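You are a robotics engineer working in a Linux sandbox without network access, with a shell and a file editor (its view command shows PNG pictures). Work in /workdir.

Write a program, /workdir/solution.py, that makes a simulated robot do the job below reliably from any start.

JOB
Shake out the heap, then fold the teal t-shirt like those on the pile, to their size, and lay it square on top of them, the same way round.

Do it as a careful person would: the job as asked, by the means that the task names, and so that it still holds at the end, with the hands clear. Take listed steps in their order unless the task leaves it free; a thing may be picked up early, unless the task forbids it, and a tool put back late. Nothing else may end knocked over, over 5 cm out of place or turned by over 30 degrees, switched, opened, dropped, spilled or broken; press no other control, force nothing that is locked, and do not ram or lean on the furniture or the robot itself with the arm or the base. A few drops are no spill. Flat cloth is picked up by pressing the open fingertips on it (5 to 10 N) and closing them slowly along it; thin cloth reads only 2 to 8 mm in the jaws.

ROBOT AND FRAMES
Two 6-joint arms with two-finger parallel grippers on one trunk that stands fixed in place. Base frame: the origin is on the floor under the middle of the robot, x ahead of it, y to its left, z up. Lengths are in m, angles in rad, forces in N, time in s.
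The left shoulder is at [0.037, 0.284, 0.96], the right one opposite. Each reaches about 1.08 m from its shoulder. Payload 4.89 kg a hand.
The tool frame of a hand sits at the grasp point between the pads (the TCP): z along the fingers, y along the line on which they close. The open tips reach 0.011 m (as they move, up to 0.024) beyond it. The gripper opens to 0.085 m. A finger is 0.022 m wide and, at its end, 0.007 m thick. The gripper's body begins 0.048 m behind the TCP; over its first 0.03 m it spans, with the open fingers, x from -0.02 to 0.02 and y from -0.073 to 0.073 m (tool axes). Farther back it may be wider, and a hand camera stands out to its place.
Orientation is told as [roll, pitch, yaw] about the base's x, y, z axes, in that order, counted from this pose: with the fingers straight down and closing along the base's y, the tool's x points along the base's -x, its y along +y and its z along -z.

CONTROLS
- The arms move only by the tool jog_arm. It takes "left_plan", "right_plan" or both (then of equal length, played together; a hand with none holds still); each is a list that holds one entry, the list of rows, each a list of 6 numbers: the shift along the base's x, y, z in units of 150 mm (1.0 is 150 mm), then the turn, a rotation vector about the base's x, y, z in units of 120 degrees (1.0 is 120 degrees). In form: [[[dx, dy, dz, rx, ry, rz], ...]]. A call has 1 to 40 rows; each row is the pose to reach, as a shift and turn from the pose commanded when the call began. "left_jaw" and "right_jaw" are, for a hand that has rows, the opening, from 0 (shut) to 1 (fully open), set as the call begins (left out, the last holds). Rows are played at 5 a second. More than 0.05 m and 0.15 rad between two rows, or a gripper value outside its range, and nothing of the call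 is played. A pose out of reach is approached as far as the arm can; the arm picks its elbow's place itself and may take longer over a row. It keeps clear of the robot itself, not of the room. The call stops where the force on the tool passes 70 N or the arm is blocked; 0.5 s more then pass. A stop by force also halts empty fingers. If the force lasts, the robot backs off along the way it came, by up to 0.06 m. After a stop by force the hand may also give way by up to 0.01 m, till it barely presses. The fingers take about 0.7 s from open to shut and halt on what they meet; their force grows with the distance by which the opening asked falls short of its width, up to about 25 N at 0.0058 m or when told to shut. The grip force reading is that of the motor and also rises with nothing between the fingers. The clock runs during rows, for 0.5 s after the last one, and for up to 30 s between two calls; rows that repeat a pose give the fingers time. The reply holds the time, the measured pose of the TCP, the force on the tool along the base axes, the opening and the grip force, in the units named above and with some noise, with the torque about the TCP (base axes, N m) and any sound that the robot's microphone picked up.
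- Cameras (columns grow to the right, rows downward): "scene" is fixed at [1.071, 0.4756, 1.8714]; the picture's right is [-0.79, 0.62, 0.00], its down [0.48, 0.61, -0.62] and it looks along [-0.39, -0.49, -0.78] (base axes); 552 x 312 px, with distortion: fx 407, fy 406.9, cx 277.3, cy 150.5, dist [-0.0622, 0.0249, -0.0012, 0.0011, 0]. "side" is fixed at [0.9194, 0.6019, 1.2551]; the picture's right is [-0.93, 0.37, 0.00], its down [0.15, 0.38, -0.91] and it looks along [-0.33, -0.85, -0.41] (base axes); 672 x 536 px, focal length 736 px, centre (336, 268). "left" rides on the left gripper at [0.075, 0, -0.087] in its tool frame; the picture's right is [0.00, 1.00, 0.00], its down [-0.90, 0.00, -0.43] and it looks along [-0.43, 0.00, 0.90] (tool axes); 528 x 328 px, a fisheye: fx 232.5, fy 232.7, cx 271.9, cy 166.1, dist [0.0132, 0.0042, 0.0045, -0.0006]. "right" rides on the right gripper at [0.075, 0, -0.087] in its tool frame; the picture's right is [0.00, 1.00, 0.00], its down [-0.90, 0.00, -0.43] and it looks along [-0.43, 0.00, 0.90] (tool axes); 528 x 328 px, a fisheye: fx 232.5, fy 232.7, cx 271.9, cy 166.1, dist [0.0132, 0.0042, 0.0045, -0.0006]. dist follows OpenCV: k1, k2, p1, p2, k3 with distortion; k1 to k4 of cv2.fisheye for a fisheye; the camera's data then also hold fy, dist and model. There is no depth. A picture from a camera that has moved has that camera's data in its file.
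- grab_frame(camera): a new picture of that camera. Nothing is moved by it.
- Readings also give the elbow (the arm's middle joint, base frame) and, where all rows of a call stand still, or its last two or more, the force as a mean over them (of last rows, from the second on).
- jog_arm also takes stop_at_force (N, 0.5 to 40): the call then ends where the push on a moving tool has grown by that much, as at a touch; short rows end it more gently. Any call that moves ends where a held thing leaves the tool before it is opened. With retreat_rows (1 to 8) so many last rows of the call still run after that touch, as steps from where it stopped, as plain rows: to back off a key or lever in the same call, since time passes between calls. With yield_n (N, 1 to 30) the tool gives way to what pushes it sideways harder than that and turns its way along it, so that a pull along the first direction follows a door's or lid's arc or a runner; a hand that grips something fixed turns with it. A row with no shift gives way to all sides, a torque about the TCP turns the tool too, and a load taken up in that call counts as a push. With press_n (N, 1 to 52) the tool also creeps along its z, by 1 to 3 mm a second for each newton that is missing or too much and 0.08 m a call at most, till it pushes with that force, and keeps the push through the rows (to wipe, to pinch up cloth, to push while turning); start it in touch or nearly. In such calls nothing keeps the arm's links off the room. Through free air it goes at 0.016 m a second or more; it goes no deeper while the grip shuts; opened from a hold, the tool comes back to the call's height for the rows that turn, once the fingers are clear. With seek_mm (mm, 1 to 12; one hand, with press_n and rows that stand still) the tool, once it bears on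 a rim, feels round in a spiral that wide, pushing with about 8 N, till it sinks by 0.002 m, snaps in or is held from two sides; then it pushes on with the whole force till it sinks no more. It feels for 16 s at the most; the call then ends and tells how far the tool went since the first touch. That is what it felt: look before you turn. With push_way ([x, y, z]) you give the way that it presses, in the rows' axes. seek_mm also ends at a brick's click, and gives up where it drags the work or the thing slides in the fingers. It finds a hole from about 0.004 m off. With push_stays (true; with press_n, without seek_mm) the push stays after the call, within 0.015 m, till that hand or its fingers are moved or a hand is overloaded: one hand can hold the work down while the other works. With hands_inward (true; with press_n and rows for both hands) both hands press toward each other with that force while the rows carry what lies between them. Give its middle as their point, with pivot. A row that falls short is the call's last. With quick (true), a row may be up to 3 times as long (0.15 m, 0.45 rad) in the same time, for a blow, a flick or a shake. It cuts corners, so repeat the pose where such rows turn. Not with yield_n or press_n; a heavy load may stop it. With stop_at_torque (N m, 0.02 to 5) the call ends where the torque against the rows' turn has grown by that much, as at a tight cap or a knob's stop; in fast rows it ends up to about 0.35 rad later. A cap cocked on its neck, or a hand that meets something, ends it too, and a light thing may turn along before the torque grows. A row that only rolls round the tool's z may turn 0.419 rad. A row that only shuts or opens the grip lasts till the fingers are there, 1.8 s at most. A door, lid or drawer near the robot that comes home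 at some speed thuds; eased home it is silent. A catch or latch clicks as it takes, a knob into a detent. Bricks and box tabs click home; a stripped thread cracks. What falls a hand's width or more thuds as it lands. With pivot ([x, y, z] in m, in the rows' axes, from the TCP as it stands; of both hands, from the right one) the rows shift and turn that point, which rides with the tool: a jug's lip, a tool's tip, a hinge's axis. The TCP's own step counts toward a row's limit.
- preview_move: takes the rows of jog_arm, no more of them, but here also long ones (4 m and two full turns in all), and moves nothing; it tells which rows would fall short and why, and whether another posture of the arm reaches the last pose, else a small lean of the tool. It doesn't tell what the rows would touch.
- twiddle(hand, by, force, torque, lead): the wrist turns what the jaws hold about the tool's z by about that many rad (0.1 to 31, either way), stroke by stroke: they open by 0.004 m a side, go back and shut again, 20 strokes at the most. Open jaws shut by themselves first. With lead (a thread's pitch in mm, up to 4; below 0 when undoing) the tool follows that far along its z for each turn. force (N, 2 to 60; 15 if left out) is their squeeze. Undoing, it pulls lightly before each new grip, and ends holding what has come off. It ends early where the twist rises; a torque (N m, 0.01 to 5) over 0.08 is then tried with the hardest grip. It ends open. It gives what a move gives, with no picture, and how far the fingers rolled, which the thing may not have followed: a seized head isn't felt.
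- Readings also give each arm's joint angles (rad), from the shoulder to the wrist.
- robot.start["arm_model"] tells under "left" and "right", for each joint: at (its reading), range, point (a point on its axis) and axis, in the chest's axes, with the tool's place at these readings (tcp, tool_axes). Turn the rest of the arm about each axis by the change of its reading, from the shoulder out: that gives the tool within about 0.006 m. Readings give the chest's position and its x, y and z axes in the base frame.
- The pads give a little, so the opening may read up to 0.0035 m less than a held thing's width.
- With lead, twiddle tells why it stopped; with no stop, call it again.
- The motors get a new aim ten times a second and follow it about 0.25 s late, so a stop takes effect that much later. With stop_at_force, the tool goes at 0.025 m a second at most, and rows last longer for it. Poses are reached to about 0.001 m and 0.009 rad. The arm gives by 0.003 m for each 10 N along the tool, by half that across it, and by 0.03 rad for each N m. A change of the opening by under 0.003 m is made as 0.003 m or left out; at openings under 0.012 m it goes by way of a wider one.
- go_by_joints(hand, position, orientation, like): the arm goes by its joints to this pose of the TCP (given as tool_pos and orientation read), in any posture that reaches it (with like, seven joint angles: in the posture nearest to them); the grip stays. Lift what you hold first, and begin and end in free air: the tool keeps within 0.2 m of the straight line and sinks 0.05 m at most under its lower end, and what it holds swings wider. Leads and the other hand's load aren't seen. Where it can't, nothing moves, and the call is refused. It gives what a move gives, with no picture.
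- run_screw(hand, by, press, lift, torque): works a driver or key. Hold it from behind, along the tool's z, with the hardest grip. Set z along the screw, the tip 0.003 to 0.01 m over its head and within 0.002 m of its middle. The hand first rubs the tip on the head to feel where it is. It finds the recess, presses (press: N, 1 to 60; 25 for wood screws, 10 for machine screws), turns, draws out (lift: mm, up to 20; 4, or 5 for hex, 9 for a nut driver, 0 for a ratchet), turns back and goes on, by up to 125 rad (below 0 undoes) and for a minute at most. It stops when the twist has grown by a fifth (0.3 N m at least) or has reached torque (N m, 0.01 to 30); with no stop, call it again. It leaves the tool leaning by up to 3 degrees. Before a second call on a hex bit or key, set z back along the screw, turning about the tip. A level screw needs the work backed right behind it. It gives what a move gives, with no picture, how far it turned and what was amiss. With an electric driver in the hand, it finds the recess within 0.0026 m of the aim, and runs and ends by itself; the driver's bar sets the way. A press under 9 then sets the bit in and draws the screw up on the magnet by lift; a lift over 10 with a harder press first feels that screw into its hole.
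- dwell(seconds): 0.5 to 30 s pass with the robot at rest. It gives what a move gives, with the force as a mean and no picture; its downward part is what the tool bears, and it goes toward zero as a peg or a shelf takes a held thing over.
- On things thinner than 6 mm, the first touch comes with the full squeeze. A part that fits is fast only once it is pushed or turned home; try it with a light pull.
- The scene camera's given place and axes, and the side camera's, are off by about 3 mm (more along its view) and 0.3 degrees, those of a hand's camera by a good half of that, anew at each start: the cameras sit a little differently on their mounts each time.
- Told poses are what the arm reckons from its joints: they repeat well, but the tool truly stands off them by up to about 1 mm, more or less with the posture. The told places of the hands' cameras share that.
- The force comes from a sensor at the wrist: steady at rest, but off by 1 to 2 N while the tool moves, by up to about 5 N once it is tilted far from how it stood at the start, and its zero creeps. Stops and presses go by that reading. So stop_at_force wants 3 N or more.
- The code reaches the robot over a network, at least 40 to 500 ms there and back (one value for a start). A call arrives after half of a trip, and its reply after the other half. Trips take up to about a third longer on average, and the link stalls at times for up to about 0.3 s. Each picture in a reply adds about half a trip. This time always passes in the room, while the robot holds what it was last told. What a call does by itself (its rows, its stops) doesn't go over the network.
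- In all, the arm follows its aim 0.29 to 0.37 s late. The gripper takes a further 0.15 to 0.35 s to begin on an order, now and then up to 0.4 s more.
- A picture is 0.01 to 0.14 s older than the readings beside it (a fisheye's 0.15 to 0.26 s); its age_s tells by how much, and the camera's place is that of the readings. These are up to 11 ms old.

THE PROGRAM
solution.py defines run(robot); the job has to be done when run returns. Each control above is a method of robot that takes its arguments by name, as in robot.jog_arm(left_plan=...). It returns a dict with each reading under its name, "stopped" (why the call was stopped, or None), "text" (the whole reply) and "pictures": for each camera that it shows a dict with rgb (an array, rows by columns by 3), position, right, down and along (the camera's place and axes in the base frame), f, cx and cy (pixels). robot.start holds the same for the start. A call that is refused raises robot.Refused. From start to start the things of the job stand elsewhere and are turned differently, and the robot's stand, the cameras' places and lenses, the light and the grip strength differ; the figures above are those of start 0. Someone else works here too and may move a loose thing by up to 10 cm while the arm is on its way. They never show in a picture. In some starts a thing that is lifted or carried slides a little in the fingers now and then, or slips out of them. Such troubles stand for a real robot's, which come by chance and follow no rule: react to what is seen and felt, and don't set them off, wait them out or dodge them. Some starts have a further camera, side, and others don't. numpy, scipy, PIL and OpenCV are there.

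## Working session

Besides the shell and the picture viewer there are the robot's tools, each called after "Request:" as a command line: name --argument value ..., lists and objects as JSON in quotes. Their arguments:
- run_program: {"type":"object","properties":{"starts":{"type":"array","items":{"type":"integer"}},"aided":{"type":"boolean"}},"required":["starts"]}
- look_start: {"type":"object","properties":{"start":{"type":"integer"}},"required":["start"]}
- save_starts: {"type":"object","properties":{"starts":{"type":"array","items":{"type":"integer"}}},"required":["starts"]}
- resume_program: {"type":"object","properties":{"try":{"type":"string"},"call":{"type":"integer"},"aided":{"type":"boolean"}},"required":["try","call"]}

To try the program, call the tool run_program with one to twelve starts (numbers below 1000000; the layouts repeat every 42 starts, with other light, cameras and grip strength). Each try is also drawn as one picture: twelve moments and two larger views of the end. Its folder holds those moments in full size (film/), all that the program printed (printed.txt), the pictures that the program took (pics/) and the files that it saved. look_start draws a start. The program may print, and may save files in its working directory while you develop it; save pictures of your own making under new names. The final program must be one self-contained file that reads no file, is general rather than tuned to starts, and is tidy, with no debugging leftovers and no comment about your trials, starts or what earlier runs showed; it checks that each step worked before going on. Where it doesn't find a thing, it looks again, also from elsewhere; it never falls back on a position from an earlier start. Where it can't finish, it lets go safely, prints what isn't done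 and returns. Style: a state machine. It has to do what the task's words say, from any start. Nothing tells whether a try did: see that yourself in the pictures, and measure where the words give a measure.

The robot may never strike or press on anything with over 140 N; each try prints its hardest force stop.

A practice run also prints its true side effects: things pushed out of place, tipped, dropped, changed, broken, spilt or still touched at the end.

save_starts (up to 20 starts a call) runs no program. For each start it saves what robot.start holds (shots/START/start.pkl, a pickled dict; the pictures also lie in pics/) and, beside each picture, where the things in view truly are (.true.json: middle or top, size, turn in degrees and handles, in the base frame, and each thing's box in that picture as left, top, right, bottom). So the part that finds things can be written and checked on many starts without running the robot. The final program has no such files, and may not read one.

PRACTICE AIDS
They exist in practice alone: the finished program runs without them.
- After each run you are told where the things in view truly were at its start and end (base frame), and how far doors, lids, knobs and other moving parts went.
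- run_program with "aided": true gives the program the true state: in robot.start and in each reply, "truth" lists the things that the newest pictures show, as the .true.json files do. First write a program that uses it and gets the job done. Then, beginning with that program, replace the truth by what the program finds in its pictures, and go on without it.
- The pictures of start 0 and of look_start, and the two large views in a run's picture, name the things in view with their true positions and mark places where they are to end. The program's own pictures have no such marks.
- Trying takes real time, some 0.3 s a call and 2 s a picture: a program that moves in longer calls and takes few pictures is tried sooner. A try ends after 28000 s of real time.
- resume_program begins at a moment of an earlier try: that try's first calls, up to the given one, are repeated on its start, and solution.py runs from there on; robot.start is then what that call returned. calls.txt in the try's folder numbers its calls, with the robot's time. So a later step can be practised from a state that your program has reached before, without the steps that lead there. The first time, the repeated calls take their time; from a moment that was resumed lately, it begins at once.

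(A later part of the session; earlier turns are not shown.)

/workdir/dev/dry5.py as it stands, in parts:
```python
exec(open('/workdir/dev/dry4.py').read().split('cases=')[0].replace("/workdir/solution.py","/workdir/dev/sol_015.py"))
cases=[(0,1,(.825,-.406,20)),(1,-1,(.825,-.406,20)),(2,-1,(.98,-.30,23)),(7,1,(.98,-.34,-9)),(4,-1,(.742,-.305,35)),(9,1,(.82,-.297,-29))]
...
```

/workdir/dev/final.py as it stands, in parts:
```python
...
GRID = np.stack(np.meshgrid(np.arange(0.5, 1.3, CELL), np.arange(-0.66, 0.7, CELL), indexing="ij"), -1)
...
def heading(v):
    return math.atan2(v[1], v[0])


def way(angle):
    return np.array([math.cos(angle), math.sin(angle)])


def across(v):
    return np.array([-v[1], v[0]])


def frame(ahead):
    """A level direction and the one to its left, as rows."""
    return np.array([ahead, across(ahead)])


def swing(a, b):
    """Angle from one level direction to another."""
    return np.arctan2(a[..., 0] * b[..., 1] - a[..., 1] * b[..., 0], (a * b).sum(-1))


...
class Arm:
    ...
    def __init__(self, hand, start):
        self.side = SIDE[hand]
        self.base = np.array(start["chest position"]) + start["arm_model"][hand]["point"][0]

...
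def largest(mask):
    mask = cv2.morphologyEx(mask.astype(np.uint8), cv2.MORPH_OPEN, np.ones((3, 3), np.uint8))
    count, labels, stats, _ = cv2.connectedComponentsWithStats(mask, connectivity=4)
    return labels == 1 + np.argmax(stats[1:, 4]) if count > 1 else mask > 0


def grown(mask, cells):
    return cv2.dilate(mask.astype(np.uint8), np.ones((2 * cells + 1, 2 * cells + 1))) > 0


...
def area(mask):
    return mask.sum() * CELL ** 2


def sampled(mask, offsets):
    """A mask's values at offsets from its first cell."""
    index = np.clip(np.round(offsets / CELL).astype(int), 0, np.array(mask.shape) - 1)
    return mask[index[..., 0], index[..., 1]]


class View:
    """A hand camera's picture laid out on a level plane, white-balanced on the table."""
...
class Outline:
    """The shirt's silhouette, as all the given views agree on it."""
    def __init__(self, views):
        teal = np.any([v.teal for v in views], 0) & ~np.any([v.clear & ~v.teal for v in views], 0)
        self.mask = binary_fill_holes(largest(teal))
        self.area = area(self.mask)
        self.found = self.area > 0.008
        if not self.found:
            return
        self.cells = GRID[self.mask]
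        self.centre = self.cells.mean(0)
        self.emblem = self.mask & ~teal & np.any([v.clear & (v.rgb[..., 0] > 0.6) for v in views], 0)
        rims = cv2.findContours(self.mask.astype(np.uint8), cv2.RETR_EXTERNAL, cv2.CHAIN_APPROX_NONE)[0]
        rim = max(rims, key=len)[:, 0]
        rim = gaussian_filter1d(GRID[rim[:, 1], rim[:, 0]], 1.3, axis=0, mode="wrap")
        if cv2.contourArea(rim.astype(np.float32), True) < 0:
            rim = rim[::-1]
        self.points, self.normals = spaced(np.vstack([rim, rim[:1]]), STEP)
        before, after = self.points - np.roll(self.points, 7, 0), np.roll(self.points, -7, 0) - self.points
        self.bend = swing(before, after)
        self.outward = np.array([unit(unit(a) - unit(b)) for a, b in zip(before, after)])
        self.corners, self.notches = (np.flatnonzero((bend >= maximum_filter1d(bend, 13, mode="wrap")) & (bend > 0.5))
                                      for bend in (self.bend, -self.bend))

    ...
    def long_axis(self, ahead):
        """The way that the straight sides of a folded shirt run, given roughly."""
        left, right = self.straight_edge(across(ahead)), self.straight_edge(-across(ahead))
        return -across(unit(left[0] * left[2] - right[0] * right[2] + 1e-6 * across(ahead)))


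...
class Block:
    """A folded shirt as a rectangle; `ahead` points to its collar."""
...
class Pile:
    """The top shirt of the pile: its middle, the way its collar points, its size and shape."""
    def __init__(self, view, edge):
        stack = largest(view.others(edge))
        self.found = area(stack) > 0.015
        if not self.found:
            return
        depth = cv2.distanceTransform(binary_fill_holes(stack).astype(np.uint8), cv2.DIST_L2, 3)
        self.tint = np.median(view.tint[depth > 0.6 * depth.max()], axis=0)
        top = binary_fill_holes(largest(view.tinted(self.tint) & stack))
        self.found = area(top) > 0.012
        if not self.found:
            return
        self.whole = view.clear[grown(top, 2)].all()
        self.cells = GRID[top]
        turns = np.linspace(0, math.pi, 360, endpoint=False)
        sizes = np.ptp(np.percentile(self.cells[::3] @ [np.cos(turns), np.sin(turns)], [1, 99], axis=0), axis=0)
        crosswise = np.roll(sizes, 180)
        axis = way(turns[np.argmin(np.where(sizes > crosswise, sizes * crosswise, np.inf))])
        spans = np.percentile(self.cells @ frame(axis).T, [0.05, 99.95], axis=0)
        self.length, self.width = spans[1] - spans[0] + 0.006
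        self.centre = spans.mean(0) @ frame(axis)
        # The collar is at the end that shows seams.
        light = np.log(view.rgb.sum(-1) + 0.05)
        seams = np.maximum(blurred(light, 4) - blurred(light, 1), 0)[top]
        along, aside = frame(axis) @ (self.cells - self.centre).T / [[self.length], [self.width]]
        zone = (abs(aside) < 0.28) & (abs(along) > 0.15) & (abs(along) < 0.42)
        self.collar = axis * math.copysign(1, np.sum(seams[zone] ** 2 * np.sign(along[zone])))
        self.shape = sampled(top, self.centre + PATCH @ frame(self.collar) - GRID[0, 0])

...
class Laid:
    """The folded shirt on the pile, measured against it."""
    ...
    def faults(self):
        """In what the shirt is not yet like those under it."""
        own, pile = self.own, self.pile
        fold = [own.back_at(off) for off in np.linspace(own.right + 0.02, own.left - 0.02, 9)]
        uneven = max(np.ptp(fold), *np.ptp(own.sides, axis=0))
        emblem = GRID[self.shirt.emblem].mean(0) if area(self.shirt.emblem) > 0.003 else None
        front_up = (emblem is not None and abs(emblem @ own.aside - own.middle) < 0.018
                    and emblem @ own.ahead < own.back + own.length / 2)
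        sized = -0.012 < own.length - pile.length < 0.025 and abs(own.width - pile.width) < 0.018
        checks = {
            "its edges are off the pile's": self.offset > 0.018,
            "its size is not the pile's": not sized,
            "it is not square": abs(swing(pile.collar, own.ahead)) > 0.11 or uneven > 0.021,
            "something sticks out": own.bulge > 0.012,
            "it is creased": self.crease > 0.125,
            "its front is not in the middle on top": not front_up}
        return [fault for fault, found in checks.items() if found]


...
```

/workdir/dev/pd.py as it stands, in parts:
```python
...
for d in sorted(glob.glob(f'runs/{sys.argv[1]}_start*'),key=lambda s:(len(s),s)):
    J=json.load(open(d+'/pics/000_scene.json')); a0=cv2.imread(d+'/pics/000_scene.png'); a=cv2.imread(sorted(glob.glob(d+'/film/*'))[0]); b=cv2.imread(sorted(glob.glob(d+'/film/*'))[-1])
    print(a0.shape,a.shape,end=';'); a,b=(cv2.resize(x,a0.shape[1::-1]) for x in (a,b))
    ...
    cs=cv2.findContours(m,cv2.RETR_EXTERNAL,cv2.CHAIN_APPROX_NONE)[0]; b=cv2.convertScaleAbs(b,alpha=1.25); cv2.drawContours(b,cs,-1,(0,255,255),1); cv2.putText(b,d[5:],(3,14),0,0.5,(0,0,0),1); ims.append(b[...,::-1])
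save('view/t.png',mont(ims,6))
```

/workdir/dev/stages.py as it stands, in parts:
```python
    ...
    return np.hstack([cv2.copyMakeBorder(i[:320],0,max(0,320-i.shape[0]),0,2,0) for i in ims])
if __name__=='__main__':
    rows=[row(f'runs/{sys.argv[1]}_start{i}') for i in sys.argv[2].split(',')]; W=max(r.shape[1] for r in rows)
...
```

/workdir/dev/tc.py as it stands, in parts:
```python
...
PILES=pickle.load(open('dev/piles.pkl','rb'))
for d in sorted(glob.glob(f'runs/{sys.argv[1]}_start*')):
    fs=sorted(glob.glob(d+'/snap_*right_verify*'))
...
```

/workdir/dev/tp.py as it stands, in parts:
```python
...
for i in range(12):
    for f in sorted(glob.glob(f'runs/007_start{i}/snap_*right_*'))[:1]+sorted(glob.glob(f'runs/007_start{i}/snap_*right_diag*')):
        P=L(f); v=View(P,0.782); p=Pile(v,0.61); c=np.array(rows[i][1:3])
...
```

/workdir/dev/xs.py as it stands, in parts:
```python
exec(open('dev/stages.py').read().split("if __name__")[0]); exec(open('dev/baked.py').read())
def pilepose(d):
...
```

```bash
cd /workdir; cat dev/tc.py; python3 dev/tc.py 015; cat runs/016_start1009/pics/$(ls runs/016_start1009/pics | grep json | tail -1) | cut -c1-600; cat > dev/fin.py <<'E'
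import sys,glob,json,cv2,numpy as np,math,pickle,re
sys.path.insert(0,'/workdir'); import solution as S
def P(f):
    j=json.load(open(f[:-4]+'.json')); j['rgb']=cv2.imread(f)[...,::-1].copy(); return j
def truepile(n):
    for d in sorted(glob.glob(f'runs/0*_start*')):
        if int(d.split('start')[1])%42==n%42:
            for f in sorted(glob.glob(d+'/snap_*left_place*'))[:1]+sorted(glob.glob(d+'/snap_*right_*'))[:4]:
                for x in pickle.load(open(f,'rb')).get('truth') or []:
                    if 'orange' in x['name']: return np.array(x['centre'][:2]),math.radians([v for k,v in x.items() if 'turn' in k or 'yaw' in k][0]+90)
def top(pic,c,a,z,k=0.0009,n=330):
    u,v=np.meshgrid(np.arange(n)-n/2,np.arange(n)-n/2); xy=c+(-v[...,None]*S.way(a)-u[...,None]*S.across(S.way(a)))*k
    ray=np.dstack([xy,np.full(u.shape,z)])-pic['position']; x,y,w=(ray@np.array(pic[q]) for q in('right','down','along')); o=np.hypot(x,y)+1e-9; an=np.arctan2(o,w); s=an*np.polyval([*pic['dist'][::-1],1],an**2)/o
    im=cv2.remap(pic['rgb'],(pic['f']*x*s+pic['cx']).astype('f4'),(pic['fy']*y*s+pic['cy']).astype('f4'),cv2.INTER_CUBIC)
    h,l=0.189/2/k,0.229/2/k; cv2.rectangle(im,(int(n/2-h),int(n/2-l)),(int(n/2+h),int(n/2+l)),(255,255,0),1); return im
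ims=[]
for d in sorted(glob.glob(f'runs/{sys.argv[1]}_start*'),key=lambda s:(len(s),s)):
    n=int(d.split('start')[1]); c,a=truepile(n); pic=P(sorted(glob.glob(d+'/pics/*_right.png'))[-1]); im=top(pic,c,a,0.792)
    sh=S.Outline([S.View(pic,0.792)])
    if sh.found:
        o=(sh.cells-c)@S.frame(S.way(a)).T; e=(np.percentile(o,[0.05,99.95],axis=0)*[[-1],[1]]-[0.1145,0.0945]); b=S.Block(sh,sh.long_axis(S.way(a)))
        print(n,'edges back,right,front,left mm',np.round(e.ravel()*1000).astype(int),'size diff',round((b.length-0.229)*1000),round((b.width-0.189)*1000),'yaw',round(math.degrees(S.swing(S.way(a),b.ahead)),1),'bulge',round(b.bulge*1000))
    cv2.putText(im,str(n),(3,14),0,0.5,(0,0,0),1)
    J=json.load(open(d+'/pics/000_scene.json')); f=cv2.imread(sorted(glob.glob(d+'/film/*'))[-1])[...,::-1]; r=np.r_[c,0.775]-np.array(J['position']); z=r@J['along']; q=640/552
    u,v=J['f']*q*(r@J['right'])/z+320,J['f']*q*(r@J['down'])/z+200; k=165/(J['f']*q*0.18/z)
    ims.append(np.hstack([im,cv2.warpAffine(f,np.array([[k,0,165-k*u],[0,k,165-k*v]]),(330,330),flags=cv2.INTER_CUBIC)]))
while len(ims)%3: ims.append(ims[0]*0)
cv2.imwrite('view/t.png',np.vstack([np.hstack(ims[i:i+3]) for i in range(0,len(ims),3)])[...,::-1])
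E
python3 dev/fin.py 016
```

```text
exec(open('dev/xs.py').read().split("rows=[]")[0])
PILES=pickle.load(open('dev/piles.pkl','rb'))
for d in sorted(glob.glob(f'runs/{sys.argv[1]}_start*')):
    fs=sorted(glob.glob(d+'/snap_*right_verify*'))
    if not fs: continue
    t=truth(L(fs[-1])); c,a,l,w=pilepose(d); p=PILES[int(d.split('start')[1])%42]
    if p[1]: dc=np.array(p[1:3])-c; da=p[3]-math.degrees(a); c=np.array(p[1:3]); a=math.radians(p[3])
    else: dc=da=0
    A=np.array([way(a),across(way(a))]); q=(np.array(t['corners'])[:,:2]-c)@A.T; q=q[np.lexsort((q[:,1]>0,q[:,0]>0))]
    print(d[5:],'pile err',np.round(A@(dc+np.zeros(2))*1000).astype(int),round(da,1),'corners',*np.round(q*1000).astype(int),'neck',np.round((np.array(t['neck'][:2])-c)@A.T*1000).astype(int),'hems',*np.round((np.array(t['own_corners'])[:2,:2]-c)@A.T*1000).astype(int),t['top_z'],t['lies_open'])
015_start44 pile err [0 0] 0 corners [-105  -84] [-92  89] [105 -85] [96 75] neck [104  -8] hems [70 29] [ 64 -56] 0.822 0.25
015_start46 pile err [11  0] 0.0 corners [-106  -86] [-115   84] [ 91 -82] [91 89] neck [94 11] hems [87 59] [ 93 -47] 0.813 0.28
015_start49 pile err [4 3] -1.0 corners [-104  -83] [-116   78] [ 91 -81] [90 84] neck [85  5] hems [85 44] [79 -9] 0.817 0.26
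015_start55 pile err [0 0] 0 corners [-113  -83] [-108   94] [ 96 -81] [99 87] neck [106  11] hems [87 41] [ 63 -33] 0.812 0.28
015_start58 pile err [0 0] 0 corners [-102  -89] [-101   95] [110 -69] [104  70] neck [101   0] hems [91 31] [ 84 -18] 0.812 0.26
015_start59 pile err [0 0] 0 corners [-110  -80] [-98  88] [ 92 -90] [90 83] neck [ 98 -12] hems [104  32] [ 82 -45] 0.819 0.26
015_start62 pile err [4 0] 0.0 corners [-107  -86] [-112   88] [ 91 -79] [94 85] neck [95 10] hems [90 45] [ 86 -37] 0.815 0.26
015_start67 pile err [0 0] 0 corners [-98 -74] [-88 103] [106 -68] [111  77] neck [113   5] hems [79 26] [ 54 -45] 0.826 0.27
015_start75 pile err [ 5 -1] 0.0 corners [-106  -84] [-106   85] [ 98 -92] [91 95] neck [107 -11] hems [92 84] [ 70 -52] 0.818 0.28
015_start81 pile err [10  0] 0.5 corners [-108  -79] [-94  93] [ 93 -89] [106  75] neck [101 -16] hems [86 32] [ 87 -51] 0.815 0.27
015_start82 pile err [0 0] 0 corners [-107  -80] [-90  93] [ 94 -86] [107  75] neck [ 95 -20] hems [105  53] [ 99 -49] 0.816 0.26
015_start83 pile err [0 0] 0 corners [-116  -74] [-99  95] [ 91 -80] [107  67] neck [101  -4] hems [87 31] [ 69 -67] 0.818 0.27
{"position": [0.6376, -0.2976, 1.302], "right": [0.0026, 1.0, 0.0012], "down": [0.832, -0.0028, 0.5548], "along": [0.5548, -0.0005, -0.832], "f": 232.5, "cx": 271.9, "cy": 166.1, "fy": 232.7, "dist": [0.0132, 0.0042, 0.0045, -0.0006], "model": "fisheye", "age_s": 0.241}
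1009 edges back,right,front,left mm [ 8  3 -8 -7] size diff -2 -5 yaw -0.8 bulge 2
1012 edges back,right,front,left mm [  3  -3 -14  -2] size diff -12 -6 yaw -0.3 bulge 1
1016 edges back,right,front,left mm [  8   0 -17 -12] size diff -10 -16 yaw -0.6 bulge 4
1019 edges back,right,front,left mm [ 10  -4 -18  -1] size diff -13 -12 yaw 4.1 bulge 2
1022 edges back,right,front,left mm [  5   1 -14  -5] size diff -10 -7 yaw -0.4 bulge 3
1026 edges back,right,front,left mm [  7   6 -19  -8] size diff -13 -7 yaw -2.6 bulge 2
1029 edges back,right,front,left mm [  5  -9 -12  -3] size diff -7 -15 yaw -0.8 bulge 2
1032 edges back,right,front,left mm [  6  -6 -10  -2] size diff -3 -10 yaw 0.3 bulge 2
1036 edges back,right,front,left mm [  6  -3 -18  -6] size diff -13 -12 yaw -0.3 bulge 3
1038 edges back,right,front,left mm [ 15  -5 -19  -1] size diff -6 -8 yaw 0.9 bulge 3
1043 edges back,right,front,left mm [ 13  -1 -13 -11] size diff -2 -15 yaw -0.9 bulge 3
1046 edges back,right,front,left mm [  3  -2 -10  -1] size diff -4 -12 yaw -4.9 bulge 4
```

View /workdir/view/t.png

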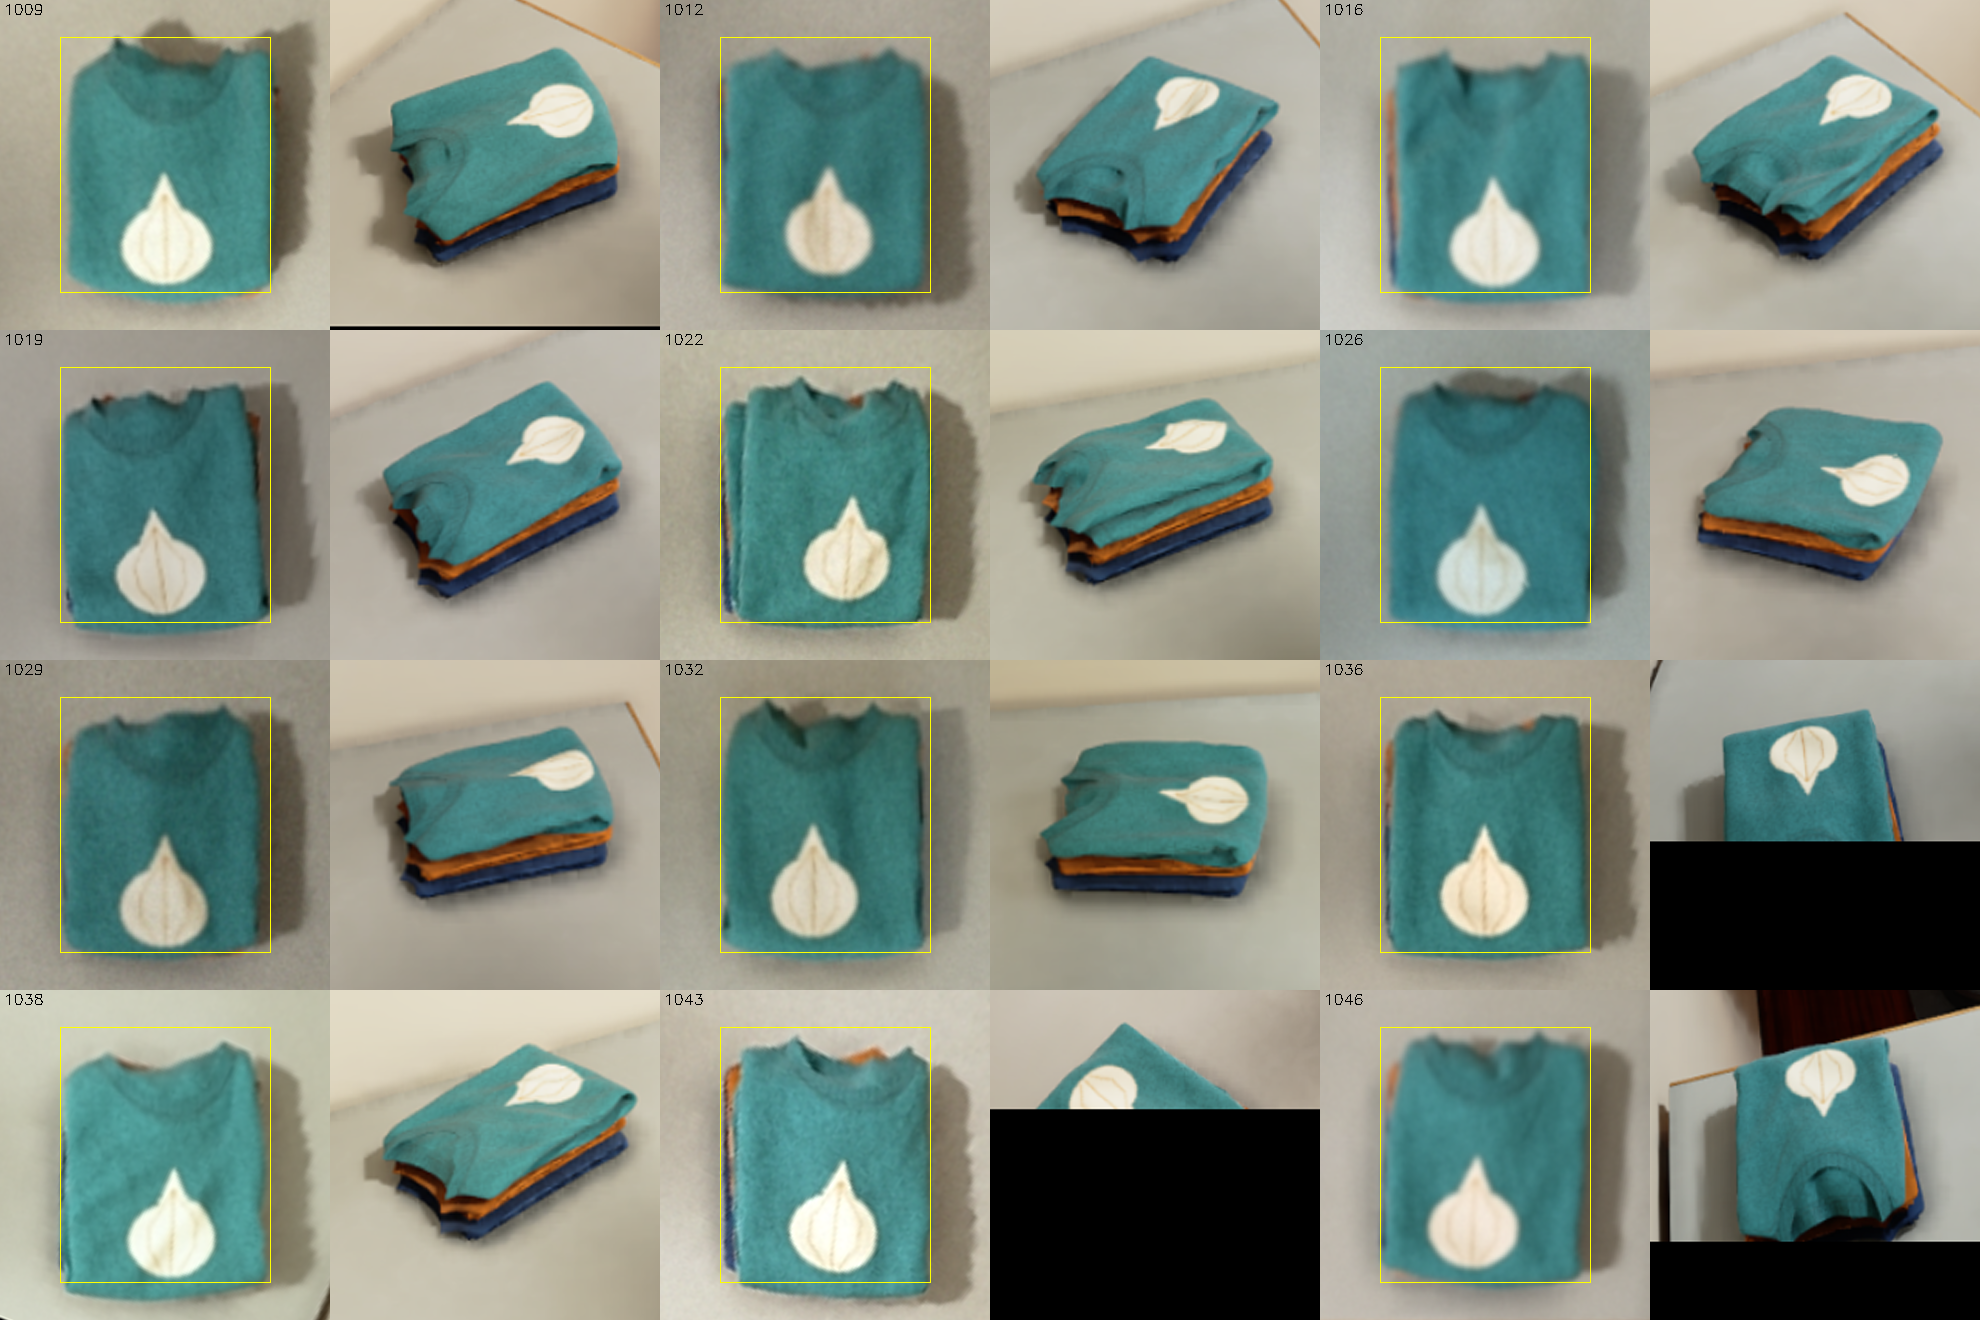

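```bash
cd /workdir; cat > dev/fv.py <<'E'
exec(open('dev/fin.py').read().split('ims=[]')[0])
def series(d):
    n=int(d.split('start')[1]); c,a=truepile(n); out=[]; prev=None
    for f in sorted(glob.glob(d+'/pics/*_right.png'))[1:]:
        p=P(f)
        if abs(p['position'][1]-max(c[1],-0.33))<0.02 and abs(p['position'][0]-(c[0]-0.187))<0.035:
            v=S.View(p,0.792); sh=S.Outline([v])
            if sh.found and np.linalg.norm(sh.centre-c)<0.06: out.append((f,p,v,sh)); continue
        prev=f
    return c,a,out
if __name__=='__main__':
    rows=[]
    for d in sys.argv[1:]:
        d='runs/'+d; c,a,out=series(d); ims=[]
        for f,p,v,sh in out:
            im=top(p,c,a,0.792,0.0011,260); cv2.putText(im,d[-4:]+'/'+f.split('/')[-1][:3],(3,14),0,0.5,(0,0,0),1); ims.append(im)
        for i in range(0,len(ims),8): rows.append(np.hstack((ims[i:i+8]+[ims[0]*0]*8)[:8]))
    cv2.imwrite('view/t.png',np.vstack(rows)[...,::-1])
E
python3 dev/fv.py 016_start1022 016_start1046 016_start1019 016_start1043
cat > dev/em.py <<'E'
exec(open('dev/fv.py').read().split("if __name__")[0])
for d in [x for a in sys.argv[1:] for x in sorted(glob.glob(f'runs/{a}_start*'))]:
    c,a,out=series(d)
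    if not out: continue
    r=[]
    for f,p,v,sh in (out[0],out[-1]):
        b=S.Block(sh,sh.long_axis(S.way(a))); e=S.GRID[sh.emblem].mean(0); r.append(round((e@b.aside-b.middle)*1000))
    print(d[5:].replace('start',''),r,end='; ')
E
python3 dev/em.py 014 015 016
```

```text
014_0 [-1, 0]; 014_1 [12, 10]; 014_13 [-3, -8]; 014_16 [-3, -3]; 014_17 [-5, -9]; 014_20 [-8, -7]; 014_25 [3, -1]; 014_26 [2, 0]; 014_33 [-12, -12]; 014_39 [14, 15]; 014_40 [0, -1]; 014_41 [15, 8]; 015_44 [-3, -4]; 015_46 [5, 2]; 015_49 [0, -2]; 015_55 [7, 4]; 015_58 [-3, -6]; 015_59 [-2, -8]; 015_62 [5, 5]; 015_67 [4, 1]; 015_75 [-9, -10]; 015_81 [2, 3]; 015_82 [-6, -7]; 015_83 [-2, 3]; 016_1009 [0, 4]; 016_1012 [-4, -3]; 016_1016 [-1, -1]; 016_1019 [-2, 4]; 016_1022 [-11, -17]; 016_1026 [7, 8]; 016_1029 [-1, -2]; 016_1032 [8, 8]; 016_1036 [5, 2]; 016_1038 [-4, -8]; 016_1043 [-2, -4]; 016_1046 [-1, 6]; 
```

View /workdir/view/t.png

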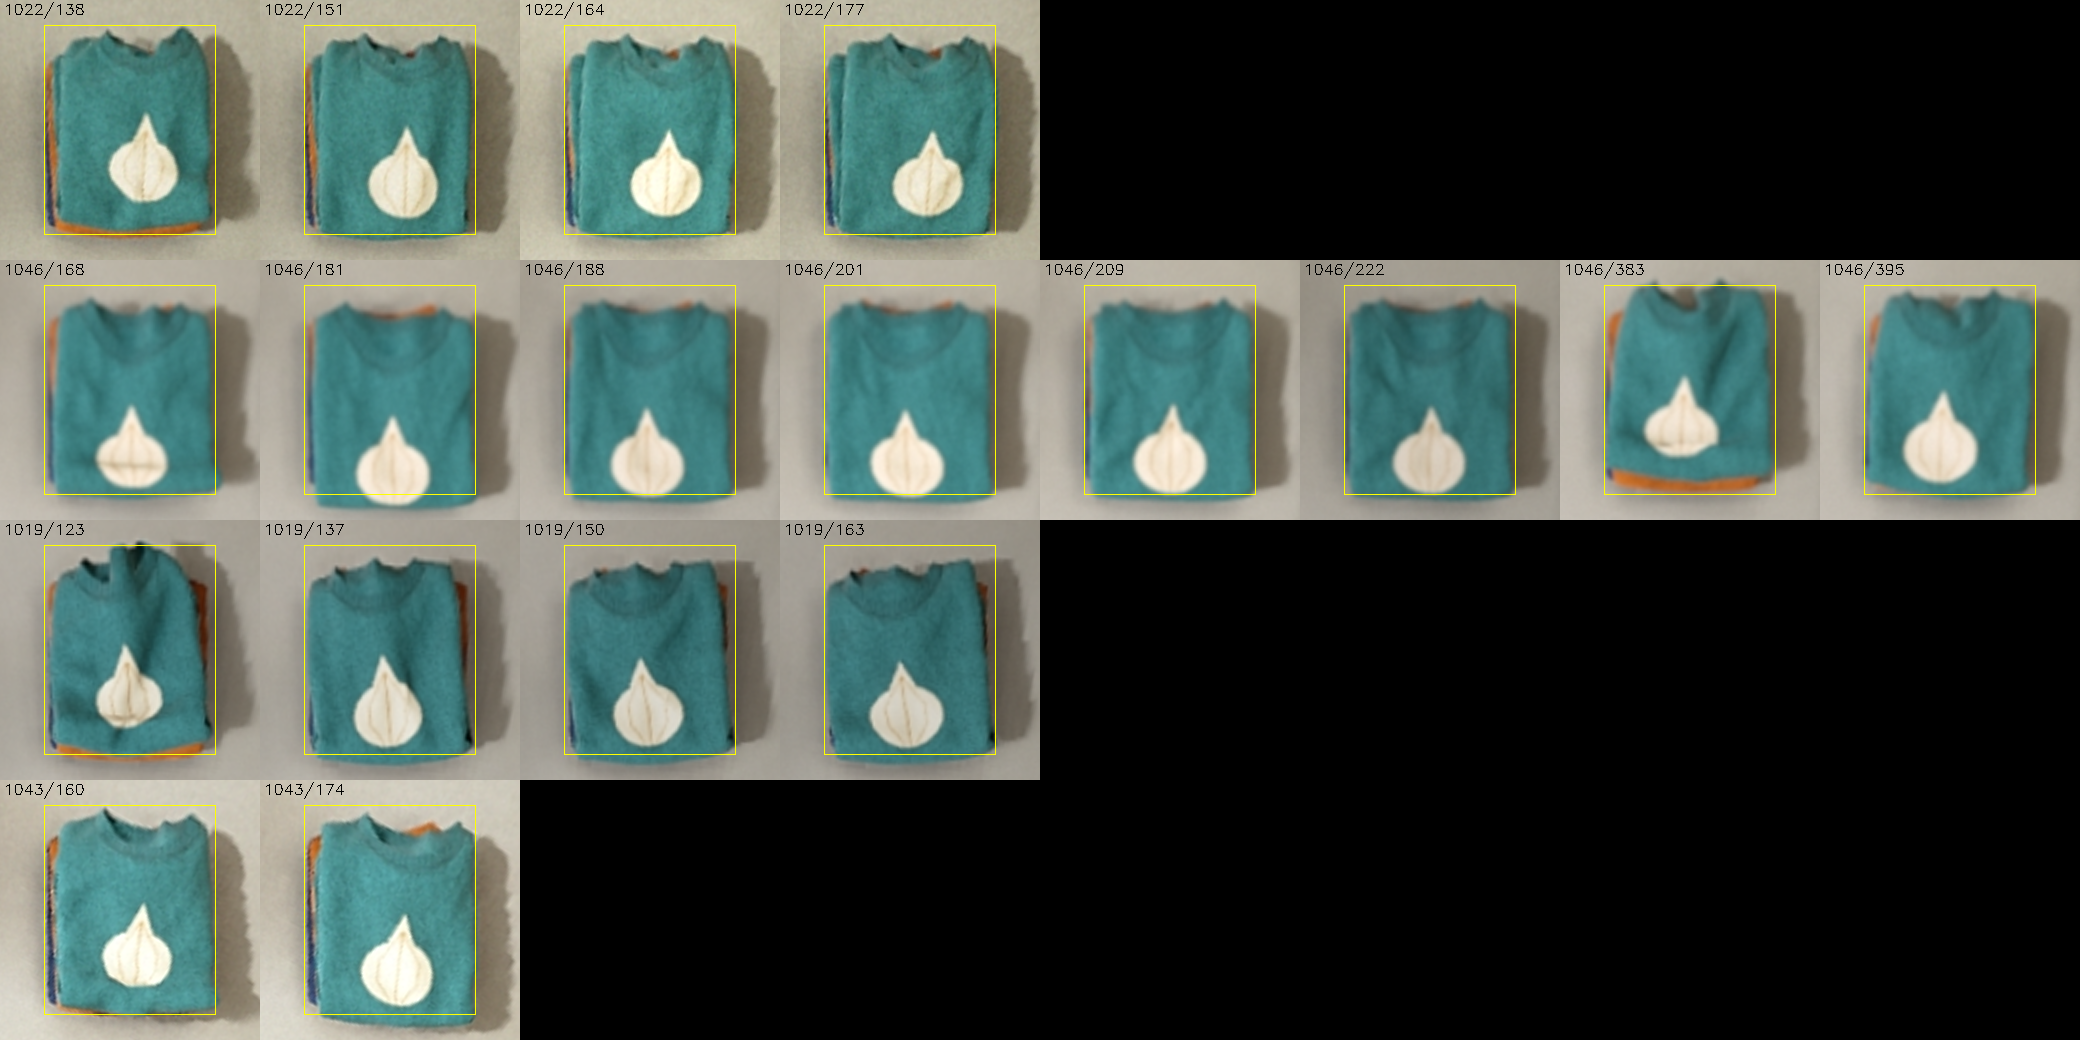

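```bash
cd /workdir; cat > dev/cal.py <<'E'
exec(open('dev/fin.py').read().split('ims=[]')[0])
R=[]
for d in sorted(glob.glob('runs/015_start*'))[:-1]:
    n=int(d.split('start')[1]); c,a=truepile(n); F=S.frame(S.way(a)); fs=sorted(glob.glob(d+'/snap_*'))
    p=pickle.load(open([f for f in fs if 'right_verify' in f][-1],'rb')); t=[x for x in p['truth'] if 'teal' in x['name']][0]
    sh=S.Outline([S.View(p,0.792)]); o=(sh.cells-c)@F.T; q=(np.array(t['corners'])[:,:2]-c)@F.T; b=S.Block(sh,S.way(a))
    pl=S.Pile(S.View(pickle.load(open([f for f in fs if 'right_place' in f][-1],'rb')),0.774),0.6)
    dip=o[abs(o[:,1]-(F@(np.array(t['neck'][:2])-c))[1])<0.004,0].max(); po=(pl.cells-c)@F.T
    r=np.r_[o[:,0].min(),o[:,0].max(),dip,np.sort(q[:,0]).reshape(2,2).mean(1),(F@(np.array(t['neck'][:2])-c))[0],F@(np.array(t['centre'][:2])-c),o.mean(0),F@(pl.centre-c),po[:,0].min(),po[:,0].max(),po[abs(po[:,1])<0.005,0].max(),po[:,0].mean()]*1000; R.append(r)
print('sil back,front,dip | true corners back,front | true neck | true centre x,y | sil mean x,y | pile fit x,y | pile sil back,front,dip,mean')
print(np.round(R).astype(int)); print(np.round(np.mean(R,0)).astype(int))
E
python3 dev/cal.py
```

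```text
sil back,front,dip | true corners back,front | true neck | true centre x,y | sil mean x,y | pile fit x,y | pile sil back,front,dip,mean
[[-123  104   88 -107   92   96  -19   -3  -14   -3   -6    0 -113  103
    94   -6]
 [-127  106   84 -111   91   94  -16    3  -14    5   -9    1 -118  101
    90  -10]
 [-118  101   81 -110   90   85  -16    3  -12   -1   -4   -2 -112  105
    94   -5]
 [-127  109   94 -117   91  100  -20    3  -13    2   -6   -2 -114  103
    93   -7]
 [-126   99   82 -110   98   92  -20    4  -19   -1   -8   -2 -116  101
    91   -9]
 [-113  112   94 -105   90   96  -11   -4   -4   -8   -2   -4 -109  107
    96   -3]
 [-118  108   90 -109   93   95  -16    4   -9    2   -4    0 -111  105
    95   -4]
 [-116  111  107  -98  104  108  -13    3   -6   -2   -3   -6 -111  105
    95   -4]
 [-115  111  105 -106   94  107  -11   -3   -3    1   -4    0 -111  103
    93   -5]
 [-122  108   90 -101  100  101  -10    3  -10    1   -8   -1 -116   99
    89   -9]
 [-127   96   76 -112   86   80  -23   18  -17   14  -12   17 -122  101
    86  -13]]
[-121  106   90 -108   94   96  -16    3  -11    1   -6    0 -114  103
   92   -7]
```

```bash
cd /workdir; python3 - <<'E'
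s=open('dev/final.py').read()
def rep(a,b):
    global s
    assert s.count(a)==1,a; s=s.replace(a,b)
rep("""        self.mask = binary_fill_holes(largest(teal))
""","""        body = largest(teal)
        # The emblem belongs to the shirt also where it reaches the rim.
        bay = largest(~grown(~binary_fill_holes(grown(body, 10)), 10) & ~body)
        self.mask = binary_fill_holes(body | bay if area(bay) > 0.003 else body)
""")
rep("""        self.shape = sampled(top,""","""        self.centre += 0.004 * self.collar      # the collar's points are too thin to show
        self.shape = sampled(top,""")
rep("abs(emblem @ own.aside - own.middle) < 0.018","abs(emblem @ own.aside - own.middle) < 0.013")
open('dev/final.py','w').write(s)
E
cp dev/final.py solution.py
cat > dev/reg.py <<'E'
exec(open('dev/fv.py').read().split("if __name__")[0])
import importlib.util as U
sp=U.spec_from_file_location('O','dev/final_016.py'); O=U.module_from_spec(sp); sp.loader.exec_module(O)
for d in sorted(glob.glob('runs/016_start*')):
    c,a,out=series(d); r=[]
    for f,p,v,sh in out:
        class pl: centre=c-0.002*S.way(a); collar=S.way(a); length=0.221; width=0.186
        l=S.Laid(v,sh,pl); r.append(''.join(x.split()[1][0].upper()+x.split()[-1][0] for x in l.faults()) or '-')
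    print(d[-4:],*r)
n=k=0
for f in sorted(glob.glob('runs/01[45]_*/snap_*_left_inspect*')):
    g=glob.glob(re.sub(r'snap_(\d+)_left',lambda m:'snap_%03d_right'%(int(m[1])+1),f))
    if not g: continue
    vs=[S.View(pickle.load(open(x,'rb')),0.746) for x in (f,g[0])]; a,b=S.Outline(vs),O.Outline(vs); n+=1
    if abs(a.area-b.area)>2e-5: k+=1; print(f[5:30],round(a.area-b.area,5),end='; ')
print(n,k)
E
python3 dev/reg.py; ls -d runs/01[0-6]_start* | sed 's/.*start//' | awk '{c[$1%42]++} END{for(i=0;i<42;i++) printf "%d:%d ",i,c[i]}'
```

```text
1009 EpIs - - - - -
1012 - - - - - -
1016 Ep - Ic -
1019 SpIc - Ic -
1022 - - Ft Ft
1026 - Ep -
1029 Sp -
1032 Ic -
1036 - - -
1038 - - - - Ep -
1043 - -
1046 - - - - - - Ic -
163 0
0:1 1:2 2:1 3:0 4:2 5:0 6:0 7:1 8:1 9:0 10:0 11:1 12:1 13:5 14:1 15:0 16:4 17:3 18:1 19:0 20:3 21:1 22:0 23:0 24:2 25:4 26:3 27:1 28:2 29:0 30:3 31:1 32:0 33:3 34:2 35:2 36:1 37:1 38:2 39:3 40:2 41:2 
```

```bash
cd /workdir; cp dev/final.py dev/final_017.py
```

```text
(no output)
```

Request:
run_program --starts '[2016,2019,2021,2022,2025,2026,2031,2035,2038,2039,2045,2048]'

```text
start 2016: the program ran to its end; ended at 313 s after 120 calls; force stops 0; side effects: none; picture: runs/017_start2016/film.png
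truly, at the start (base frame, m): teal t-shirt middle [0.796, -0.017, 0.77], its own corners (two of the hem, then the upper outer ends) [[0.725, -0.025, 0.742], [0.78, -0.018, 0.741], [0.832, -0.119, 0.741], [0.736, 0.058, 0.741]], the middle of its top edge [0.883, -0.044, 0.744], 20% lying open; folded orange t-shirt middle [0.897, -0.364, 0.771], turned -96.0 degrees; folded blue t-shirt middle [0.907, -0.367, 0.75], turned -99.0 degrees
truly, at the end (base frame, m): teal t-shirt middle [0.881, -0.369, 0.796], its own corners (two of the hem, then the upper outer ends) [[0.983, -0.345, 0.788], [0.974, -0.413, 0.792], [0.903, -0.342, 0.791], [0.904, -0.432, 0.799]], the middle of its top edge [0.991, -0.385, 0.783], 25% lying open
Done: the shirt is folded to 0.219 x 0.170 m on a pile of 0.221 x 0.186 m, within 0.005 m of its edges.

start 2019: the program ran to its end; ended at 294 s after 141 calls; force stops 0; side effects: none; picture: runs/017_start2019/film.png
truly, at the start (base frame, m): teal t-shirt middle [0.778, -0.043, 0.77], its own corners (two of the hem, then the upper outer ends) [[0.849, -0.035, 0.742], [0.794, -0.041, 0.741], [0.742, 0.059, 0.741], [0.838, -0.118, 0.741]], the middle of its top edge [0.691, -0.016, 0.744], 20% lying open; folded orange t-shirt middle [0.892, -0.287, 0.771], turned -71.0 degrees; folded blue t-shirt middle [0.901, -0.277, 0.75], turned -74.0 degrees
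truly, at the end (base frame, m): teal t-shirt middle [0.886, -0.291, 0.795], its own corners (two of the hem, then the upper outer ends) [[0.977, -0.217, 0.788], [0.994, -0.328, 0.783], [0.894, -0.244, 0.795], [0.93, -0.332, 0.794]], the middle of its top edge [0.989, -0.264, 0.784], 27% lying open
Done: the shirt is folded to 0.217 x 0.186 m on a pile of 0.221 x 0.187 m, within 0.007 m of its edges.

start 2021: the program ran to its end; ended at 337 s after 154 calls; force stops 0; side effects: none; picture: runs/017_start2021/film.png
truly, at the start (base frame, m): teal t-shirt middle [0.796, -0.017, 0.77], its own corners (two of the hem, then the upper outer ends) [[0.725, -0.025, 0.742], [0.78, -0.018, 0.741], [0.832, -0.119, 0.741], [0.736, 0.058, 0.741]], the middle of its top edge [0.883, -0.044, 0.744], 20% lying open
truly, at the end (base frame, m): teal t-shirt middle [0.93, -0.304, 0.796], its own corners (two of the hem, then the upper outer ends) [[1.024, -0.226, 0.789], [1.047, -0.338, 0.789], [0.944, -0.247, 0.802], [0.966, -0.35, 0.802]], the middle of its top edge [1.04, -0.299, 0.787], 27% lying open
Done: the shirt is folded to 0.223 x 0.180 m on a pile of 0.221 x 0.185 m, within 0.006 m of its edges.

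start 2022: the program ran to its end; ended at 376 s after 160 calls; force stops 0; side effects: none; picture: runs/017_start2022/film.png
truly, at the start (base frame, m): teal t-shirt middle [0.796, -0.017, 0.77], its own corners (two of the hem, then the upper outer ends) [[0.725, -0.025, 0.742], [0.78, -0.018, 0.741], [0.832, -0.119, 0.741], [0.736, 0.058, 0.741]], the middle of its top edge [0.883, -0.044, 0.744], 20% lying open; folded orange t-shirt middle [0.742, -0.305, 0.771], turned -89.0 degrees; folded blue t-shirt middle [0.752, -0.301, 0.75], turned -92.0 degrees
truly, at the end (base frame, m): teal t-shirt middle [0.732, -0.307, 0.795], its own corners (two of the hem, then the upper outer ends) [[0.849, -0.255, 0.797], [0.844, -0.353, 0.788], [0.763, -0.264, 0.81], [0.757, -0.308, 0.795]], the middle of its top edge [0.829, -0.314, 0.783], 27% lying open
Done: the shirt is folded to 0.220 x 0.188 m on a pile of 0.221 x 0.186 m, within 0.009 m of its edges.

start 2025: the program ran to its end; ended at 360 s after 160 calls; force stops 0; side effects: none; picture: runs/017_start2025/film.png
truly, at the start (base frame, m): teal t-shirt middle [0.796, -0.017, 0.77], its own corners (two of the hem, then the upper outer ends) [[0.725, -0.025, 0.742], [0.78, -0.018, 0.741], [0.832, -0.119, 0.741], [0.736, 0.058, 0.741]], the middle of its top edge [0.883, -0.044, 0.744], 20% lying open
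truly, at the end (base frame, m): teal t-shirt middle [0.969, -0.338, 0.795], its own corners (two of the hem, then the upper outer ends) [[1.081, -0.305, 0.791], [1.077, -0.375, 0.792], [0.988, -0.28, 0.798], [0.986, -0.387, 0.795]], the middle of its top edge [1.077, -0.362, 0.791], 25% lying open
Done: the shirt is folded to 0.220 x 0.170 m on a pile of 0.219 x 0.183 m, within 0.006 m of its edges.

start 2026: the program ran to its end; ended at 280 s after 134 calls; force stops 0; side effects: none; picture: runs/017_start2026/film.png
truly, at the start (base frame, m): teal t-shirt middle [0.796, -0.017, 0.77], its own corners (two of the hem, then the upper outer ends) [[0.725, -0.025, 0.742], [0.78, -0.019, 0.741], [0.832, -0.119, 0.741], [0.736, 0.058, 0.741]], the middle of its top edge [0.883, -0.044, 0.744], 20% lying open; folded orange t-shirt middle [0.874, -0.294, 0.771], turned -104.0 degrees
truly, at the end (base frame, m): teal t-shirt middle [0.861, -0.29, 0.795], its own corners (two of the hem, then the upper outer ends) [[0.955, -0.28, 0.793], [0.954, -0.352, 0.792], [0.896, -0.239, 0.801], [0.89, -0.352, 0.796]], the middle of its top edge [0.972, -0.308, 0.783], 26% lying open
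Done: the shirt is folded to 0.221 x 0.174 m on a pile of 0.220 x 0.187 m, within 0.005 m of its edges.

start 2031: the program ran to its end; ended at 293 s after 127 calls; force stops 0; side effects: none; picture: runs/017_start2031/film.png
truly, at the start (base frame, m): teal t-shirt middle [0.796, -0.017, 0.77], its own corners (two of the hem, then the upper outer ends) [[0.725, -0.025, 0.742], [0.78, -0.019, 0.741], [0.832, -0.119, 0.741], [0.736, 0.058, 0.741]], the middle of its top edge [0.883, -0.044, 0.744], 20% lying open
truly, at the end (base frame, m): teal t-shirt middle [0.955, -0.315, 0.796], its own corners (two of the hem, then the upper outer ends) [[1.072, -0.342, 0.789], [1.04, -0.392, 0.796], [1.003, -0.272, 0.799], [0.96, -0.361, 0.793]], the middle of its top edge [1.062, -0.34, 0.805], 26% lying open
Done: the shirt is folded to 0.224 x 0.178 m on a pile of 0.223 x 0.188 m, within 0.003 m of its edges.

start 2035: the program ran to its end; ended at 495 s after 228 calls; force stops 0; side effects: none; picture: runs/017_start2035/film.png
truly, at the start (base frame, m): teal t-shirt middle [0.796, -0.017, 0.77], its own corners (two of the hem, then the upper outer ends) [[0.725, -0.025, 0.742], [0.78, -0.018, 0.741], [0.832, -0.119, 0.741], [0.736, 0.058, 0.741]], the middle of its top edge [0.883, -0.044, 0.744], 20% lying open
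truly, at the end (base frame, m): teal t-shirt middle [0.887, -0.361, 0.796], its own corners (two of the hem, then the upper outer ends) [[1.001, -0.351, 0.79], [0.97, -0.42, 0.785], [0.927, -0.311, 0.797], [0.896, -0.421, 0.801]], the middle of its top edge [0.989, -0.408, 0.783], 25% lying open
Setback in fold_side: the side folds are uneven.
Done: the shirt is folded to 0.217 x 0.171 m on a pile of 0.221 x 0.186 m, within 0.007 m of its edges.

start 2038: the program ran to its end; ended at 599 s after 286 calls; force stops 0; side effects: none; picture: runs/017_start2038/film.png
truly, at the start (base frame, m): teal t-shirt middle [0.796, -0.017, 0.77], its own corners (two of the hem, then the upper outer ends) [[0.725, -0.025, 0.742], [0.78, -0.019, 0.741], [0.832, -0.119, 0.741], [0.736, 0.058, 0.741]], the middle of its top edge [0.883, -0.044, 0.744], 20% lying open
truly, at the end (base frame, m): teal t-shirt middle [0.834, -0.279, 0.796], its own corners (two of the hem, then the upper outer ends) [[0.946, -0.268, 0.788], [0.913, -0.326, 0.793], [0.879, -0.23, 0.801], [0.843, -0.333, 0.79]], the middle of its top edge [0.944, -0.298, 0.783], 26% lying open
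Folding the shirt anew, as it is creased.
Done: the shirt is folded to 0.221 x 0.176 m on a pile of 0.220 x 0.186 m, within 0.009 m of its edges.

start 2039: the program ran to its end; ended at 337 s after 158 calls; force stops 0; side effects: none; picture: runs/017_start2039/film.png
truly, at the start (base frame, m): teal t-shirt middle [0.778, -0.042, 0.77], its own corners (two of the hem, then the upper outer ends) [[0.849, -0.034, 0.742], [0.794, -0.041, 0.741], [0.742, 0.059, 0.741], [0.838, -0.118, 0.741]], the middle of its top edge [0.691, -0.016, 0.744], 20% lying open
truly, at the end (base frame, m): teal t-shirt middle [0.903, -0.308, 0.795], its own corners (two of the hem, then the upper outer ends) [[1.004, -0.255, 0.796], [1.011, -0.326, 0.794], [0.92, -0.243, 0.799], [0.928, -0.301, 0.79]], the middle of its top edge [1.004, -0.299, 0.785], 25% lying open
Done: the shirt is folded to 0.225 x 0.168 m on a pile of 0.221 x 0.185 m, within 0.008 m of its edges.

start 2045: the program ran to its end; ended at 678 s after 300 calls; force stops 0; side effects: none; picture: runs/017_start2045/film.png
truly, at the start (base frame, m): teal t-shirt middle [0.778, -0.042, 0.77], its own corners (two of the hem, then the upper outer ends) [[0.849, -0.034, 0.742], [0.794, -0.041, 0.741], [0.742, 0.059, 0.741], [0.838, -0.118, 0.741]], the middle of its top edge [0.691, -0.016, 0.744], 20% lying open
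truly, at the end (base frame, m): teal t-shirt middle [0.862, -0.362, 0.796], its own corners (two of the hem, then the upper outer ends) [[0.97, -0.321, 0.793], [0.955, -0.396, 0.788], [0.883, -0.345, 0.802], [0.89, -0.412, 0.799]], the middle of its top edge [0.975, -0.365, 0.783], 26% lying open
Done: the shirt is folded to 0.226 x 0.184 m on a pile of 0.221 x 0.186 m, within 0.011 m of its edges.

start 2048: the program ran to its end; ended at 556 s after 239 calls; force stops 0; side effects: none; picture: runs/017_start2048/film.png
truly, at the start (base frame, m): teal t-shirt middle [0.796, -0.017, 0.77], its own corners (two of the hem, then the upper outer ends) [[0.725, -0.025, 0.742], [0.78, -0.018, 0.741], [0.832, -0.119, 0.741], [0.736, 0.058, 0.741]], the middle of its top edge [0.883, -0.044, 0.744], 20% lying open
truly, at the end (base frame, m): teal t-shirt middle [0.958, -0.319, 0.797], its own corners (two of the hem, then the upper outer ends) [[1.061, -0.346, 0.794], [0.987, -0.405, 0.799], [1.019, -0.278, 0.797], [0.951, -0.369, 0.797]], the middle of its top edge [1.06, -0.374, 0.783], 26% lying open
Done: the shirt is folded to 0.226 x 0.171 m on a pile of 0.222 x 0.188 m, within 0.008 m of its edges.
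```

```bash
cd /workdir; python3 - <<'E'
s=open('dev/fin.py').read()
s=s.replace("def top(","""def truepile(n,old=truepile):
    r=old(n)
    if r is not None: return r
    p=pickle.load(open('dev/piles.pkl','rb'))[n%42]
    if p[1]: return np.array(p[1:3]),math.radians(p[3])
    d=sorted(glob.glob(f'runs/0*_start{n}'))[-1]; pl=S.Pile(S.View(P(sorted(glob.glob(d+'/pics/*_right.png'))[2]),0.774),0.6); print('(own pile fit)',end=' ')
    return pl.centre+0.002*pl.collar,S.heading(pl.collar)
def top(""",1)
open('dev/fin.py','w').write(s)
E
python3 dev/fin.py 017
```

```text
2016 edges back,right,front,left mm [  2   4 -11 -19] size diff -11 -19 yaw -2.6 bulge 2
2019 edges back,right,front,left mm [-4  3 -5  1] size diff -13 -4 yaw -3.5 bulge 3
2021 edges back,right,front,left mm [ 12   2 -20  -6] size diff -7 -10 yaw -2.6 bulge 3
2022 edges back,right,front,left mm [-2 10 -6 -2] size diff -9 -2 yaw -3.4 bulge 1
(own pile fit) 2025 edges back,right,front,left mm [-3 -6 -4 -8] size diff -9 -19 yaw 0.8 bulge 4
2026 edges back,right,front,left mm [ 3 -3 -7 -6] size diff -10 -15 yaw 3.2 bulge 2
2031 edges back,right,front,left mm [ 3 -2 -6 -3] size diff -6 -12 yaw 1.5 bulge 4
2035 edges back,right,front,left mm [  3  -6 -13  -7] size diff -12 -18 yaw 0.3 bulge 4
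2038 edges back,right,front,left mm [  4  -1 -11  -9] size diff -8 -13 yaw -0.5 bulge 4
2039 edges back,right,front,left mm [ -3  -2  -1 -16] size diff -4 -22 yaw 0.9 bulge 2
2045 edges back,right,front,left mm [  7   5 -13  -6] size diff -4 -5 yaw 1.5 bulge 1
(own pile fit) 2048 edges back,right,front,left mm [ 4 -4 -5 -7] size diff -3 -18 yaw 1.2 bulge 6
```

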